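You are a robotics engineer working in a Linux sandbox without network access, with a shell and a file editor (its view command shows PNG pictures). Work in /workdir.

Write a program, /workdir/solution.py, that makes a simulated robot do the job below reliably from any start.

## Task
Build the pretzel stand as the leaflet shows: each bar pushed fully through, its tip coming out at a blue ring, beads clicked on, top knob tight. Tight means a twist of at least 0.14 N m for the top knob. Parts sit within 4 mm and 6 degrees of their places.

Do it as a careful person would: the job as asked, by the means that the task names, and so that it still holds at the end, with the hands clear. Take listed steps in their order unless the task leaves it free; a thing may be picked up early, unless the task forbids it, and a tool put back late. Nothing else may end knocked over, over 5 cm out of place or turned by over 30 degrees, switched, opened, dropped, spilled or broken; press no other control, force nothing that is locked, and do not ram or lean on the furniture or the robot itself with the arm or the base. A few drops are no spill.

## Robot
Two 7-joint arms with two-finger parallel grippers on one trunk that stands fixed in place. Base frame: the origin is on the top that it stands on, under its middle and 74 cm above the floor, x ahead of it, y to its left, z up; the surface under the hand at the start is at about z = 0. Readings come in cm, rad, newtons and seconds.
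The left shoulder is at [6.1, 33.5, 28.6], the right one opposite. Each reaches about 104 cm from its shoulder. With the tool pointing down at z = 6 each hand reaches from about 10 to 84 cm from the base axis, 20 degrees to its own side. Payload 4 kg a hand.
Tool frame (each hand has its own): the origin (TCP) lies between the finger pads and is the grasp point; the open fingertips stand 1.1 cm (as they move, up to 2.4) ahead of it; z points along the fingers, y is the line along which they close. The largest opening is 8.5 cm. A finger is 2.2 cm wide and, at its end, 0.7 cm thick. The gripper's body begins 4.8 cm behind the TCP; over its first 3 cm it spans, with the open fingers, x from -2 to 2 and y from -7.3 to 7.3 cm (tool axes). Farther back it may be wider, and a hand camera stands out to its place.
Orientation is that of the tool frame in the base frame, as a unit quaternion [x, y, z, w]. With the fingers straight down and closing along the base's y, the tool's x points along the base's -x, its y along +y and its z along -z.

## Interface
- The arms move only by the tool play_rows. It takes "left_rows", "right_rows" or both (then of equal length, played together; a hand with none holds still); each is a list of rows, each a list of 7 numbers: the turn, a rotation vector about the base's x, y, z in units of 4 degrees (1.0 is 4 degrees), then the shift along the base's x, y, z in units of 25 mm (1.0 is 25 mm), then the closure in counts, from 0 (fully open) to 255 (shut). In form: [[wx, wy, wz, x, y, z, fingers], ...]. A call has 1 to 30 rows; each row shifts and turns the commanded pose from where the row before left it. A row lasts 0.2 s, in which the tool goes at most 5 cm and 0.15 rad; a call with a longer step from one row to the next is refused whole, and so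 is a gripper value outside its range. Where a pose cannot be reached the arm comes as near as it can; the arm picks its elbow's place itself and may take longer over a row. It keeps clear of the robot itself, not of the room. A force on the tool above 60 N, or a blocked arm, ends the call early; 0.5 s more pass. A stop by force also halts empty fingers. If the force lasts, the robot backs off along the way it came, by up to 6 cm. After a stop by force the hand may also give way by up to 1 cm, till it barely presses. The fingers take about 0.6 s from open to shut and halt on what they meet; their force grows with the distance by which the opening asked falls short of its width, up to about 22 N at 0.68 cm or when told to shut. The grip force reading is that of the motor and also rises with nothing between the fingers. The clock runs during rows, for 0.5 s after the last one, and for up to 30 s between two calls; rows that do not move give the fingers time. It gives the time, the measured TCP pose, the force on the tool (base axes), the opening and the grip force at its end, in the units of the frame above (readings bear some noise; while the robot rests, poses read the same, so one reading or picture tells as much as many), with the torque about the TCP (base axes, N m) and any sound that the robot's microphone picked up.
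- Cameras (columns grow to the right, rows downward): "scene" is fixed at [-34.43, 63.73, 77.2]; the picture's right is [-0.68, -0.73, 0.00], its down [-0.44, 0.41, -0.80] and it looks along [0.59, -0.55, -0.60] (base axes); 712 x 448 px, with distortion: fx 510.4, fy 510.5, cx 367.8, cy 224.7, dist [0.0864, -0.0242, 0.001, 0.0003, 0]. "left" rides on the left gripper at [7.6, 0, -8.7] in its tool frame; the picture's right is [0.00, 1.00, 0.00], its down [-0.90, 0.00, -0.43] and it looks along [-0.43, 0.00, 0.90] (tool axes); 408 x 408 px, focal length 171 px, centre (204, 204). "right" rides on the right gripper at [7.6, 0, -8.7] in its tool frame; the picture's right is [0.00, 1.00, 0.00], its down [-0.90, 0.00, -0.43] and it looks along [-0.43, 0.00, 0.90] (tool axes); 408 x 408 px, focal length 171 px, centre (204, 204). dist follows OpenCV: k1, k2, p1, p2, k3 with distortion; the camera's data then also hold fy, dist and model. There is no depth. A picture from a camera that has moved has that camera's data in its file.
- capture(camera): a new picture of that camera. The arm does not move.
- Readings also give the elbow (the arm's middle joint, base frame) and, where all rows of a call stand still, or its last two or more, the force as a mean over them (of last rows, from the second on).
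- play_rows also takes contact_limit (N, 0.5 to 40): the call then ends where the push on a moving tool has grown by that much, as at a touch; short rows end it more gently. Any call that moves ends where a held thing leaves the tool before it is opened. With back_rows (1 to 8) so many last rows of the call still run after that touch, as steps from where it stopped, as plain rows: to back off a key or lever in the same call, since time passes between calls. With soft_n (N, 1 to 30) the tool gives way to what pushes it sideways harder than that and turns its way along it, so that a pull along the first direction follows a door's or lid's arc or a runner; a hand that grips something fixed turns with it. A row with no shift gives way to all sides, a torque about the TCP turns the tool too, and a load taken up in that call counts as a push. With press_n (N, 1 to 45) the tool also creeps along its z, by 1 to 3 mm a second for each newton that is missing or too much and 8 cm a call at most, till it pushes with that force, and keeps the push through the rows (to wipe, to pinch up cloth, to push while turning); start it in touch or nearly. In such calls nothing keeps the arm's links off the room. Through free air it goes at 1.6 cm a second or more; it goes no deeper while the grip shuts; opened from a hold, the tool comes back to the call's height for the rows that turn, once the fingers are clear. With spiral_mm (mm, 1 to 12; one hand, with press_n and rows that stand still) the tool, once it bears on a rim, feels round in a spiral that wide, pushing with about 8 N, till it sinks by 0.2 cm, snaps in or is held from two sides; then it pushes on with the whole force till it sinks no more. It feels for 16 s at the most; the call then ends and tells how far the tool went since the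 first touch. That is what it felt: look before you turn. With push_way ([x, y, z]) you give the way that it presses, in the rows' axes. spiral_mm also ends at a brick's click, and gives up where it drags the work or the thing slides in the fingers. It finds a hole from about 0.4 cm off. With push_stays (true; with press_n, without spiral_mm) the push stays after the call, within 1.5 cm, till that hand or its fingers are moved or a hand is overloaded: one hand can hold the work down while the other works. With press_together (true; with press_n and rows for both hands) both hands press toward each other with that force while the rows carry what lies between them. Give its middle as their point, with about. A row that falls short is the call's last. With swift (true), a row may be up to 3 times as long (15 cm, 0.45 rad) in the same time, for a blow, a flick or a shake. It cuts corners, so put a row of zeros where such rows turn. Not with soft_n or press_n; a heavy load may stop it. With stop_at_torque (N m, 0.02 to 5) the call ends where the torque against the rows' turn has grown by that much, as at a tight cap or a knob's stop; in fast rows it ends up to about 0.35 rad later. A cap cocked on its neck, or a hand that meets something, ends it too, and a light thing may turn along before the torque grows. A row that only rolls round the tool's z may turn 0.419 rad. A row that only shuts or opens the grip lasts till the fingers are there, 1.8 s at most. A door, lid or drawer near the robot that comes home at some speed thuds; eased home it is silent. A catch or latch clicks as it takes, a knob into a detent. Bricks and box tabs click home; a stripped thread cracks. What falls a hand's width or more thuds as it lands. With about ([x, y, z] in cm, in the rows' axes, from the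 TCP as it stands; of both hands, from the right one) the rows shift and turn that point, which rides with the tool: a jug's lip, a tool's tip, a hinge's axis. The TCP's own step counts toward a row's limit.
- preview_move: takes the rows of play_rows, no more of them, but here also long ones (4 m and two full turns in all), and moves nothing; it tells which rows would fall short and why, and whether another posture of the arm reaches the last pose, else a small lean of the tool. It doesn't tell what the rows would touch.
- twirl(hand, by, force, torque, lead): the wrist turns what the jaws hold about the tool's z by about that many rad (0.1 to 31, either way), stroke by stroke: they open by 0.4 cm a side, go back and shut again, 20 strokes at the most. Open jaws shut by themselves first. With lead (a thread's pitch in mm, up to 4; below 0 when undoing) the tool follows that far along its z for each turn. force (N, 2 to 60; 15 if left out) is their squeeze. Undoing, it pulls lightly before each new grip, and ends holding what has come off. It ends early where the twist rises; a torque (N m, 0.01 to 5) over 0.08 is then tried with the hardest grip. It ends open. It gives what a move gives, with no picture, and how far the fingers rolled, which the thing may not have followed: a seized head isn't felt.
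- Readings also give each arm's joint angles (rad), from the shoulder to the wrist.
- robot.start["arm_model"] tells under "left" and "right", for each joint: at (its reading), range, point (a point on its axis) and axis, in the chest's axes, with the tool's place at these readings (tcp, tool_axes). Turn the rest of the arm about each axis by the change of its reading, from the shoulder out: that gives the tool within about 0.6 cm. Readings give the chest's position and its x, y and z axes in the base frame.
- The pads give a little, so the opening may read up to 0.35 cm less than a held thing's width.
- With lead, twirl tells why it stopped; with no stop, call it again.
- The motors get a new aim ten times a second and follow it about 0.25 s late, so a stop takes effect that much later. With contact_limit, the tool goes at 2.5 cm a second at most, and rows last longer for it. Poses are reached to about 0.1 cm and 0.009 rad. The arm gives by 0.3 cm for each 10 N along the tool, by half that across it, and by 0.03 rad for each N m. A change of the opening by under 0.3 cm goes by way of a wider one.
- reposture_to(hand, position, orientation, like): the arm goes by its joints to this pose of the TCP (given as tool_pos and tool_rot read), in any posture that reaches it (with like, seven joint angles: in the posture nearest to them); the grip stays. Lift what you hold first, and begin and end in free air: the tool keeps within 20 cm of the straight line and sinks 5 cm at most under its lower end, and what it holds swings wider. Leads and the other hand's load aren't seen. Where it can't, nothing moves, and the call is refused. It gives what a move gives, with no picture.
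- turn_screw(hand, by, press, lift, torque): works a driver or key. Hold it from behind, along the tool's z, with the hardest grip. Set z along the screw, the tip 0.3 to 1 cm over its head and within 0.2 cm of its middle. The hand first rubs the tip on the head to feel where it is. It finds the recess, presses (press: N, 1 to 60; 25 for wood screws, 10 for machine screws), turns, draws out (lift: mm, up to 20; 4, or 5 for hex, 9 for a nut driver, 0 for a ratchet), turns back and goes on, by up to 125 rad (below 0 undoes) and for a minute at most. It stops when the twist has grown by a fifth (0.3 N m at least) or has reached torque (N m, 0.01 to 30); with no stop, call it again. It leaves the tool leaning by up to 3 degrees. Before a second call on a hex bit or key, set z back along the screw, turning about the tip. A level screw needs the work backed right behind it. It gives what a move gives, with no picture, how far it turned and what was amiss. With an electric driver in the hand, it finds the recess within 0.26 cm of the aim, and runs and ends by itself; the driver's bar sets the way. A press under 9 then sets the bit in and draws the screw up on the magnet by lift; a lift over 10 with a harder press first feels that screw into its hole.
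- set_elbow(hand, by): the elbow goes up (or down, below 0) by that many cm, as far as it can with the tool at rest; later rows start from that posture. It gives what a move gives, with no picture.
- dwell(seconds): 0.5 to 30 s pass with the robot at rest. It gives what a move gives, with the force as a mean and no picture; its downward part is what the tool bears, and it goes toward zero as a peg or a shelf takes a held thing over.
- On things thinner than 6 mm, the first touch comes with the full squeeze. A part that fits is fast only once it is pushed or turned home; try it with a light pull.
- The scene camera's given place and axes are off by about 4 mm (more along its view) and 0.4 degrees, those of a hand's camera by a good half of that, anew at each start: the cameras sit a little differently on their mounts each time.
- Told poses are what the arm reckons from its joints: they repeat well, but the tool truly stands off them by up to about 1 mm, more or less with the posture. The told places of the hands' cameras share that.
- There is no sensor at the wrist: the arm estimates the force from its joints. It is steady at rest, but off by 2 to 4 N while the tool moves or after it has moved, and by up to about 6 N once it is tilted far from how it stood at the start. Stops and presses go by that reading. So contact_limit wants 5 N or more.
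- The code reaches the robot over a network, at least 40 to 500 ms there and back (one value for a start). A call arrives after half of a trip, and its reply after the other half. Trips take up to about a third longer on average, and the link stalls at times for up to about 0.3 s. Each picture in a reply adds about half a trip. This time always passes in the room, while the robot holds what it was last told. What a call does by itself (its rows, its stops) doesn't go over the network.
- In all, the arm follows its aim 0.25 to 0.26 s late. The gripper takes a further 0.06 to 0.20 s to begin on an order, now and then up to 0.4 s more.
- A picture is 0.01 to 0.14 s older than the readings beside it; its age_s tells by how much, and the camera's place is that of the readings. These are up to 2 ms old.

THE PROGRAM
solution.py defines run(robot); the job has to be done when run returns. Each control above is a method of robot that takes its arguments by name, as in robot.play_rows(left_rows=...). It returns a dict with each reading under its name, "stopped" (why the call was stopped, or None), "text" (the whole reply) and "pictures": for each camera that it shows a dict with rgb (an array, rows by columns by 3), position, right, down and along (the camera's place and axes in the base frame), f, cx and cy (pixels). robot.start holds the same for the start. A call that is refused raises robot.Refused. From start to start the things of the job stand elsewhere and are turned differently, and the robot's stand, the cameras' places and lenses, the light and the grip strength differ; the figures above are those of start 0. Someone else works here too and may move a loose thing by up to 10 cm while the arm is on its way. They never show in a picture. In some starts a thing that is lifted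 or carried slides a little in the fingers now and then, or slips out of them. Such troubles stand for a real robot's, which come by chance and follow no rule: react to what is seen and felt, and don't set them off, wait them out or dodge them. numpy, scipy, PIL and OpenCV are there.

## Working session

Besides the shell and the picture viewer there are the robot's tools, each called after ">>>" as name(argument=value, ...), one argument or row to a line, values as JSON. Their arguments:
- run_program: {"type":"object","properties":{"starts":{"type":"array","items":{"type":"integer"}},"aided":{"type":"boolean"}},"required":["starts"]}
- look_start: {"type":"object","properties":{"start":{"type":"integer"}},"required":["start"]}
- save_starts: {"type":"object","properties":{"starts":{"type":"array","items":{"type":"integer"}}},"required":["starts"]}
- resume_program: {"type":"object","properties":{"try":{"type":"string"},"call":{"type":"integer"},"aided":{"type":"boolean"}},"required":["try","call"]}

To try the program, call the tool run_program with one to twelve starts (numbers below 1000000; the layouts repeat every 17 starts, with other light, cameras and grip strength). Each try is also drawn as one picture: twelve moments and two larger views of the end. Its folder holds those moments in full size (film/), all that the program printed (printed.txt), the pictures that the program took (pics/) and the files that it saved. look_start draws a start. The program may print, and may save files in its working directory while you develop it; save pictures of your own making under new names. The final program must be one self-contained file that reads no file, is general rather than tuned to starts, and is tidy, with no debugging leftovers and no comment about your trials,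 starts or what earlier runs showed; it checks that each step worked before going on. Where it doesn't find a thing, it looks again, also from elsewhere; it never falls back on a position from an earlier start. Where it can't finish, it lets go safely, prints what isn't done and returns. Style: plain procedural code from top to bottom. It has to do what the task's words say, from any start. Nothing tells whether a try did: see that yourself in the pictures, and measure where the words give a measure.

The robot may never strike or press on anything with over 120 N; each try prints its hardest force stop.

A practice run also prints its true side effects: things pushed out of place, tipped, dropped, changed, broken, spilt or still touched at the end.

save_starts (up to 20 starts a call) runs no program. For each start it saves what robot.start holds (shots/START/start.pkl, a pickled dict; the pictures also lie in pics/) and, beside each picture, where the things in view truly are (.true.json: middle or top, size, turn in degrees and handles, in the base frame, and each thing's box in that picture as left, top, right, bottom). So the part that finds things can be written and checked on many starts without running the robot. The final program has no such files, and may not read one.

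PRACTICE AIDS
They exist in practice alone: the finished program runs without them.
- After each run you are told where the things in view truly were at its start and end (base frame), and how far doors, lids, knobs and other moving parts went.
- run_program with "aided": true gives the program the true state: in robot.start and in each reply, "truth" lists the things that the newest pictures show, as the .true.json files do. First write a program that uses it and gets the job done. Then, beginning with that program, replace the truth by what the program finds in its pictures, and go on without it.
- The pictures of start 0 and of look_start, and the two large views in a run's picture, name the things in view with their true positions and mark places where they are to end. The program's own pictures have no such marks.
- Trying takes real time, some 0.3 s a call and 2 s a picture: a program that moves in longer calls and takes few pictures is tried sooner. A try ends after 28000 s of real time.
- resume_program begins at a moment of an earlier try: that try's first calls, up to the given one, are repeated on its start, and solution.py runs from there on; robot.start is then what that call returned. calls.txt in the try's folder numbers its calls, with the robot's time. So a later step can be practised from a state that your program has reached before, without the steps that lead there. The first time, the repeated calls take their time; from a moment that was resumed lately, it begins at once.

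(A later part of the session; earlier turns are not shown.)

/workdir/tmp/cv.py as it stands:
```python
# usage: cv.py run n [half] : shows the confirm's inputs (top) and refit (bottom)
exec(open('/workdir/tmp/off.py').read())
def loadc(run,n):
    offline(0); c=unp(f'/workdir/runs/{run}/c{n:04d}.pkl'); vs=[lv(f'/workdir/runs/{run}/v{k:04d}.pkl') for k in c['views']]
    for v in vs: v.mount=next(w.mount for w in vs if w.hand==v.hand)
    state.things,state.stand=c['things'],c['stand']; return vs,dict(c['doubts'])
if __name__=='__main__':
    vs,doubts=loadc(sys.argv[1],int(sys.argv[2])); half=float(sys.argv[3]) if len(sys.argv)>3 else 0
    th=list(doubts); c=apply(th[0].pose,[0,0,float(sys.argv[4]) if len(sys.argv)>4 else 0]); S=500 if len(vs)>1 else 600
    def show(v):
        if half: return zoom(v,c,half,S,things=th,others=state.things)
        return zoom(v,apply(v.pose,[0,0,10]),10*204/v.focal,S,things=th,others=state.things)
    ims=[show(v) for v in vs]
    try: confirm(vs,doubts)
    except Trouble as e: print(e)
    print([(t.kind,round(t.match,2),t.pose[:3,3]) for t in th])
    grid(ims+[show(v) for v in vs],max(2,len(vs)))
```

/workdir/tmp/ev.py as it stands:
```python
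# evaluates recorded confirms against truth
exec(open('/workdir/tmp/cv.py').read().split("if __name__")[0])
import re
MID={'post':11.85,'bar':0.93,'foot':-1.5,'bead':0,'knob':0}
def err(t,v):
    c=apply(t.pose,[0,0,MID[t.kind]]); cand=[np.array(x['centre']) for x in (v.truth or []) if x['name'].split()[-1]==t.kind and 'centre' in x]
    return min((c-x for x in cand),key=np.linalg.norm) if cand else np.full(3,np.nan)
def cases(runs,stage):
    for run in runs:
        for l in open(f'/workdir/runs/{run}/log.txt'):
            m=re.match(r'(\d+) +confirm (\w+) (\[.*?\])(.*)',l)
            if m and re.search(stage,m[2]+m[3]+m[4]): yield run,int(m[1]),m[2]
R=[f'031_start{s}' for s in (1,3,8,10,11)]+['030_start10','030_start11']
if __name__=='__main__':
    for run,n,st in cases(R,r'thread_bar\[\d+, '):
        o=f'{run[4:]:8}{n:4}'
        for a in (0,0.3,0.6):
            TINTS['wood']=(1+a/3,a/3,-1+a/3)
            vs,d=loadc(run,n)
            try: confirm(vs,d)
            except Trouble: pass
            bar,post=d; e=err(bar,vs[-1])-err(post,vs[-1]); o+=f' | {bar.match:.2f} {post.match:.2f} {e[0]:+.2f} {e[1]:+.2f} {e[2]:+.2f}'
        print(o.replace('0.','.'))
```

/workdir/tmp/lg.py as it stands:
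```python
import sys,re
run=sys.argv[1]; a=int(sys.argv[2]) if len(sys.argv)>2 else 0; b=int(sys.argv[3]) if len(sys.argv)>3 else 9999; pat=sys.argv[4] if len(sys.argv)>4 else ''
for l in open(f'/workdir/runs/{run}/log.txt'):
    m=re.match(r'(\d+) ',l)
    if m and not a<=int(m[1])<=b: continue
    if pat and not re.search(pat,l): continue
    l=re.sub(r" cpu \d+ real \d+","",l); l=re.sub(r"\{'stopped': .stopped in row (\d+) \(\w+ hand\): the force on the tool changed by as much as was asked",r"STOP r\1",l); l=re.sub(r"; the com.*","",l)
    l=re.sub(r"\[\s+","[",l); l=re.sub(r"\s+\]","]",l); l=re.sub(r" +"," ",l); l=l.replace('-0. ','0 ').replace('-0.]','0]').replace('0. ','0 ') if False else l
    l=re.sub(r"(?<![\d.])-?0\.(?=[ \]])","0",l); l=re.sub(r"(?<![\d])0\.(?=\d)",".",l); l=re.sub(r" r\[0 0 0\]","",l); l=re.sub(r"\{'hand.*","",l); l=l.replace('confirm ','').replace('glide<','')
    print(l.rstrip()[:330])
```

```bash
cd /workdir && export OMP_NUM_THREADS=1 OPENBLAS_NUM_THREADS=1; python3 tmp/lg.py 031_start8 697 900 | cut -c1-330; awk '$1>=712' runs/031_start8/calls.log | sed -e 's/ q \[[^]]*\]//' | grep -v try_to_go | cut -c1-520; ls runs | tr '\n' ' '; cat tmp/ev2.py
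```

```text
697 build_level [697] | post m.77 [33.31 .96 3.08] d[.11 .2 .17] r[.2 0 .7] E[.22 0 .03] | bar m1.00 [32.89 2.61 25.54] d[.13 .08 -.03] r[1.4 -1. 0] E[-.1 .18 .04] | bead m.92 [32.79 -9.15 25.45] d[-.2 -.05 .23] E[-.11 -.05 -.05]
697 - secure t 1476.7
697 == screw_on_knob t 1476.7
697 - turn_stand 3 t 1476.7
703 pick [703] | knob m1.00 [34.05 -43.33 1.8] d[-.28 .02 0] E[-.05 -.03 0]
709 pick [709] | knob m.91 [33.94 -43.31 7.84] d[.05 .06 -.03] E[-.06 .09 -.06]
717 screw_on_knob [717] | post m.91 [33.15 .74 3.07] d[-.16 -.22 -.02] r[-.2 .3 -1.8] E[.13 -.16 .01]
725 screw_on_knob [724, 725] | post m.69 [33.55 .55 2.96] d[.4 -.17 -.11] r[-.6 -.9 .9] E[.34 -.23 -.1] | knob m.67 [32.77 .73 34.61] d[-.02 .01 -.06] E[-.13 -.07 -.09]
730 screw_on_knob [729, 730] | post m.63 [33.52 .62 3.03] d[-.02 .07 .07] r[.2 .1 -.1] E[.34 -.2 -.03] | knob m.75 [32.73 .83 31.13] d[.06 0 -.09] E[-.17 -.07 -.17]
732 ! screw_on_knob<build r F [-.3, .3, 1.3] STOP r10
733 ! screw_on_knob<build<_run_code r F [-.7, 1.3, -.3] {'fingers rolled': 12.008, 'strokes': 6}
734 ! screw_on_knob<build<_run_code r F [.2, 1.2, .9] {'fingers rolled': 12.008, 'strokes': 6}
735 ! screw_on_knob<build<_run_code r F [.0, .7, .2] {'fingers rolled': 12.008, 'strokes': 5}
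736 ! screw_on_knob<build<_run_code r F [.7, .7, .7] {'stopped': 'the twist at the wrist rose to the torque asked for', 'fingers rolled': 1.658, 'strokes': 3}
740 screw_on_knob [739, 740] | post m.70 [33.08 .54 3.02] d[-.44 -.09 0] r[-.1 .4 -3.5] E[.18 -.26 -.03] | knob m.84 [32.8 .79 29.84] d[-.08 -.01 .03] E[.1 -.11 .04]
742 - secure t 1749.4
747 END t 1766.9 troubles 3
718 glide<move<settle l 1522.1 [33.24, 11.64, 25.69] F [-0.3, 1.0, -1.1] T [-0.31, -0.21, 0.12] op 4.44 {'contact_limit': 15} 
719 glide<move<settle l 1523.1 [33.27, 11.65, 25.78] F [-0.1, 0.2, -1.5] T [-0.37, -0.24, 0.03] op 4.44 {'contact_limit': 15} 
720 glide<move<settle l 1524.2 [33.32, 11.59, 25.75] F [0.1, 0.6, -1.6] T [-0.38, -0.24, -0.02] op 4.44 {'contact_limit': 15} 
721 open_to<shut_on<screw_on_knob l 1525.7 [33.31, 11.59, 25.75] F [1.4, 0.8, -0.1] T [-0.25, -0.16, -0.19] op 2.24  
726 glide<move<settle r 1535.0 [32.93, 0.84, 32.16] F [0.0, 1.1, 0.4] T [-0.16, -0.11, 0.07] op 3.36 {'contact_limit': 15} 
727 glide<move<settle r 1536.0 [32.85, 0.9, 32.29] F [-0.7, 0.6, 0.5] T [-0.13, -0.2, -0.01] op 3.36 {'contact_limit': 15} 
728 glide<move<settle r 1537.1 [32.86, 0.89, 32.18] F [-0.6, 2.4, 0.8] T [-0.38, -0.12, -0.05] op 3.36 {'contact_limit': 15} 
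731 glide<move<settle r 1540.1 [33.01, 0.88, 32.38] F [1.0, 2.6, 0.3] T [-0.36, 0.07, -0.07] op 3.36 {'contact_limit': 15} 
732 glide<screw_on_knob<build r 1543.0 [32.99, 0.9, 31.31] F [-0.3, 0.3, 1.3] T [0.0, -0.2, 0.13] op 3.36 {'contact_limit': 5} {'stopped': "stopped in row 10 (right hand): the force on the tool changed by as much as was asked; the commanded pose now lies on the row's line, as far along as the tool got", 'stopped in row 10 (right hand)': "the force on the tool changed by as much as was asked; the commanded pose now lies on the row's line, as far along as the tool got"}
733 screw_on_knob<build<_run_code r 1602.5 [32.98, 0.85, 31.21] F [-0.7, 1.3, -0.3] T [-0.16, -0.22, 0.08] op 5.04 {'by': 12, 'force': 20, 'torque': 0.25, 'lead': 1.0} {'fingers rolled': 12.008, 'strokes': 6}
734 screw_on_knob<build<_run_code r 1662.7 [33.0, 0.88, 30.93] F [0.2, 1.2, 0.9] T [-0.16, 0.0, 0.07] op 5.04 {'by': 12, 'force': 20, 'torque': 0.25, 'lead': 1.0} {'fingers rolled': 12.008, 'strokes': 6}
735 screw_on_knob<build<_run_code r 1713.4 [32.99, 0.88, 30.57] F [0.0, 0.7, 0.2] T [-0.12, -0.09, 0.02] op 5.04 {'by': 12, 'force': 20, 'torque': 0.25, 'lead': 1.0} {'fingers rolled': 12.008, 'strokes': 5}
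736 screw_on_knob<build<_run_code r 1738.4 [32.81, 0.98, 30.56] F [0.7, 0.7, 0.7] T [-0.05, -0.06, 0.13] op 4.96 {'by': 12, 'force': 20, 'torque': 0.25, 'lead': 1.0} {'stopped': 'the twist at the wrist rose to the torque asked for', 'fingers rolled': 1.658, 'strokes': 3}
737 open_to<screw_on_knob<build r 1739.7 [32.81, 0.98, 30.56] F [0.2, 1.1, 0.6] T [-0.14, -0.15, 0.13] op 5.48  
738 glide<withdraw<screw_on_knob r 1743.0 [32.69, 1.12, 36.57] F [1.1, 1.8, -1.2] T [-0.26, 0.01, 0.03] op 5.48 {'contact_limit': 15} 
741 open_to<screw_on_knob<build l 1746.2 [33.31, 11.59, 25.73] F [-0.6, -0.9, 0.5] T [-0.11, -0.2, 0.08] op 4.48  
742 glide<withdraw<screw_on_knob l 1749.4 [33.49, 17.53, 26.74] F [-1.0, -1.8, -1.7] T [-0.23, -0.18, 0.35] op 4.48 {'contact_limit': 15} 
002_start1 003_start0 004_start0 005_start0 006_start0 006_start3 006_start9 007_start0 008_start0 009_start0 010_start0 011_start0 012_start0 013_start0 014_start0 015_start0 016_start0 017_start0 018_start0 019_start0 020_start0 021_start0 022_start0 023_start0 024_start0 025_start0 025_start10 025_start2 026_start0 026_start18 026_start19 026_start21 026_start22 026_start23 026_start24 026_start25 026_start27 026_start28 026_start3 026_start9 027_start27 027_start29 027_start30 027_start31 027_start32 027_start33 028_start0 028_start2 028_start3 028_start5 029_start0 029_start2 029_start3 029_start5 030_start1 030_start10 030_start11 030_start3 030_start8 031_start1 031_start10 031_start11 031_start3 031_start8 exec(open('/workdir/tmp/ev.py').read().split("if __name__=='__main__':\n    for run")[0])
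from multiprocessing import Pool
C=list(cases(R,r'.'))
CONF=eval(sys.argv[1])
def one(c):
    run,n,st=c; out=[]
    for a,sw in CONF:
        TINTS['wood']=(1+a/3,a/3,-1+a/3); globals()['SWELL']=sw
        vs,d=loadc(run,n)
        try: confirm(vs,d)
        except Trouble: pass
        th=list(d); es=[err(t,vs[-1]) for t in th]
        inhand=d[th[0]][1]<0.2 and st=='pick' and th[0].pose[2,3]>5
        out.append([(f'{st}{len(vs)}{"h" if st=="pick" and th[0].pose[2,3]>5 else ""}:{t.kind}',t.match,e) for t,e in zip(th,es)]+[(f'{st}{len(vs)}:{t.kind}-{th[0].kind}',1,e-es[0]) for t,e in zip(th[1:],es[1:])])
    return out
with Pool(2) as p: res=p.map(one,C)
keys=sorted({x[0] for r in res for x in r[0]})
for k in keys:
    o=f'{k:26}'
    for i in range(len(CONF)):
        L=[x for r in res for x in r[i] if x[0]==k and np.linalg.norm(x[2])<3]
        if not L: continue
        e=np.array([x[2] for x in L]); m=np.array([x[1] for x in L])
        o+=f' |{len(L):3} m{np.percentile(m,10):.2f} {np.sqrt((e**2).mean(0))[0]:.2f} {np.sqrt((e**2).mean(0))[1]:.2f} {np.sqrt((e**2).mean(0))[2]:.2f}'
    print(o.replace('0.','.'))
```

```bash
cd /workdir && grep -l twirl runs/0[0-2]*/calls.txt; for f in $(grep -l twirl runs/0[0-2]*/calls.txt); do d=$(dirname $f); echo == $d; tail -25 $d/printed.txt | cut -c1-330; done | head -90
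```

```text
runs/024_start0/calls.txt
== runs/024_start0
```

```bash
cd /workdir && cat tmp/ev.py; cat tmp/dry.py
```

```text
# evaluates recorded confirms against truth
exec(open('/workdir/tmp/cv.py').read().split("if __name__")[0])
import re
MID={'post':11.85,'bar':0.93,'foot':-1.5,'bead':0,'knob':0}
def err(t,v):
    c=apply(t.pose,[0,0,MID[t.kind]]); cand=[np.array(x['centre']) for x in (v.truth or []) if x['name'].split()[-1]==t.kind and 'centre' in x]
    return min((c-x for x in cand),key=np.linalg.norm) if cand else np.full(3,np.nan)
def cases(runs,stage):
    for run in runs:
        for l in open(f'/workdir/runs/{run}/log.txt'):
            m=re.match(r'(\d+) +confirm (\w+) (\[.*?\])(.*)',l)
            if m and re.search(stage,m[2]+m[3]+m[4]): yield run,int(m[1]),m[2]
R=[f'031_start{s}' for s in (1,3,8,10,11)]+['030_start10','030_start11']
if __name__=='__main__':
    for run,n,st in cases(R,r'thread_bar\[\d+, '):
        o=f'{run[4:]:8}{n:4}'
        for a in (0,0.3,0.6):
            TINTS['wood']=(1+a/3,a/3,-1+a/3)
            vs,d=loadc(run,n)
            try: confirm(vs,d)
            except Trouble: pass
            bar,post=d; e=err(bar,vs[-1])-err(post,vs[-1]); o+=f' | {bar.match:.2f} {post.match:.2f} {e[0]:+.2f} {e[1]:+.2f} {e[2]:+.2f}'
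        print(o.replace('0.','.'))
exec(open('/workdir/tmp/off.py').read())
import time,os,traceback
VERB=os.environ.get('V')
def dry():
    g=globals(); D=Record(n=0,t=0,aim={})
    def call(name,**k):
        D.n+=1; stopped=None
        if name=='reposture_to':
            D.t+=1+2.7*abs(read(k['hand'],'joint angles')-k['like']).max(); setq(k['hand'],k['like'])
        if name=='play_rows':
            h='left' if 'left_rows' in k else 'right'; T=tool(h); q=read(h,'joint angles')
            for r in k[h+'_rows']:
                T=T.copy(); T[:3,:3]=Rotation.from_rotvec(np.radians(4*np.array(r[:3]))).as_matrix()@T[:3,:3]; T[:3,3]+=2.5*np.array(r[3:6])
                q,ok=solve(h,T[None],q[None],8); q=q[0]; D.t+=0.2
                if not ok[0] or not within_limits(h,q[None])[0]: print('   !! row short',h,q,[x.name for x in traceback.extract_stack()[-6:-2]]); break
            D.t+=0.7
            setq(h,q,None if state.closure[h]==255 else 8.5-state.closure[h]/30)
        if name=='twirl': stopped='torque asked for'
        for hand,load in state.load.items():
            if load: load.pose=tool(hand)@load.in_hand
        return {**state.reading,'stopped':stopped}
    def shut_on(hand,width): open_to(hand,0); state.reading[hand+'_opening']=width
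    _open=g['open_to']
    def open_to(hand,width): _open(hand,width); state.reading[hand+'_opening']=width
    def confirm(views,doubts):
        for t in doubts: t.match=1
    def examine(thing): thing.upright=True
    def look(hand): D.n+=1; D.t+=0.5
    g.update(call=call,shut_on=shut_on,open_to=open_to,confirm=confirm,look=look,examine=examine)
    state.robot=Record(Refused=KeyError)
    for n in ('set_post','slide_stand','build_level','screw_on_knob','shift_aside','put_down','park','set_bar','set_bead'):
        def mk(n,f):
            def w(*a):
                if VERB or n in('shift_aside',): print('  -',n,[getattr(x,'kind',x) for x in a],round(D.t),round(time.process_time()))
                return f(*a)
            return w
        g[n]=mk(n,g[n])
    return D
if __name__=='__main__':
  D=None
  for s in map(int,sys.argv[1:]):
    f=f'/workdir/tmp/found{s}.pkl'
    if os.path.exists(f):
        offline(s); vars(state).update(pickle.load(open(f,'rb')))
    else:
        t0=time.process_time(); vs=survey_views(s); ok=find_things(vs); print(s,ok,round(time.process_time()-t0),' '.join(f"{t.kind}{np.round(t.pose[:3,3],1).tolist()}m{t.match:.2f}".replace(' ','') for t in state.things),len(state.clutter))
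        pickle.dump({k:v for k,v in vars(state).items() if k in('things','foot','table','room','leaflet','clutter')},open(f,'wb'))
    if D is None: D=dry()
    state.robot=Record(Refused=KeyError); D.n=D.t=0; t0=time.process_time()
    try:
        for hand in HANDS: glide(hand, (HIGH - tool(hand)[2, 3]) * Z, limit=None)
        build(); res='OK'
    except Trouble as e: res=f'TROUBLE {e} '+str([x.name+':'+str(x.lineno) for x in traceback.extract_tb(e.__traceback__) if x.name!='w'][-4:])
    print(s,res,'site',state.site and (state.site.pose[:2,3],round(heading(state.site.pose[:3,0]))),'calls',D.n,'t',round(D.t),'cpu',round(time.process_time()-t0),flush=True)
```

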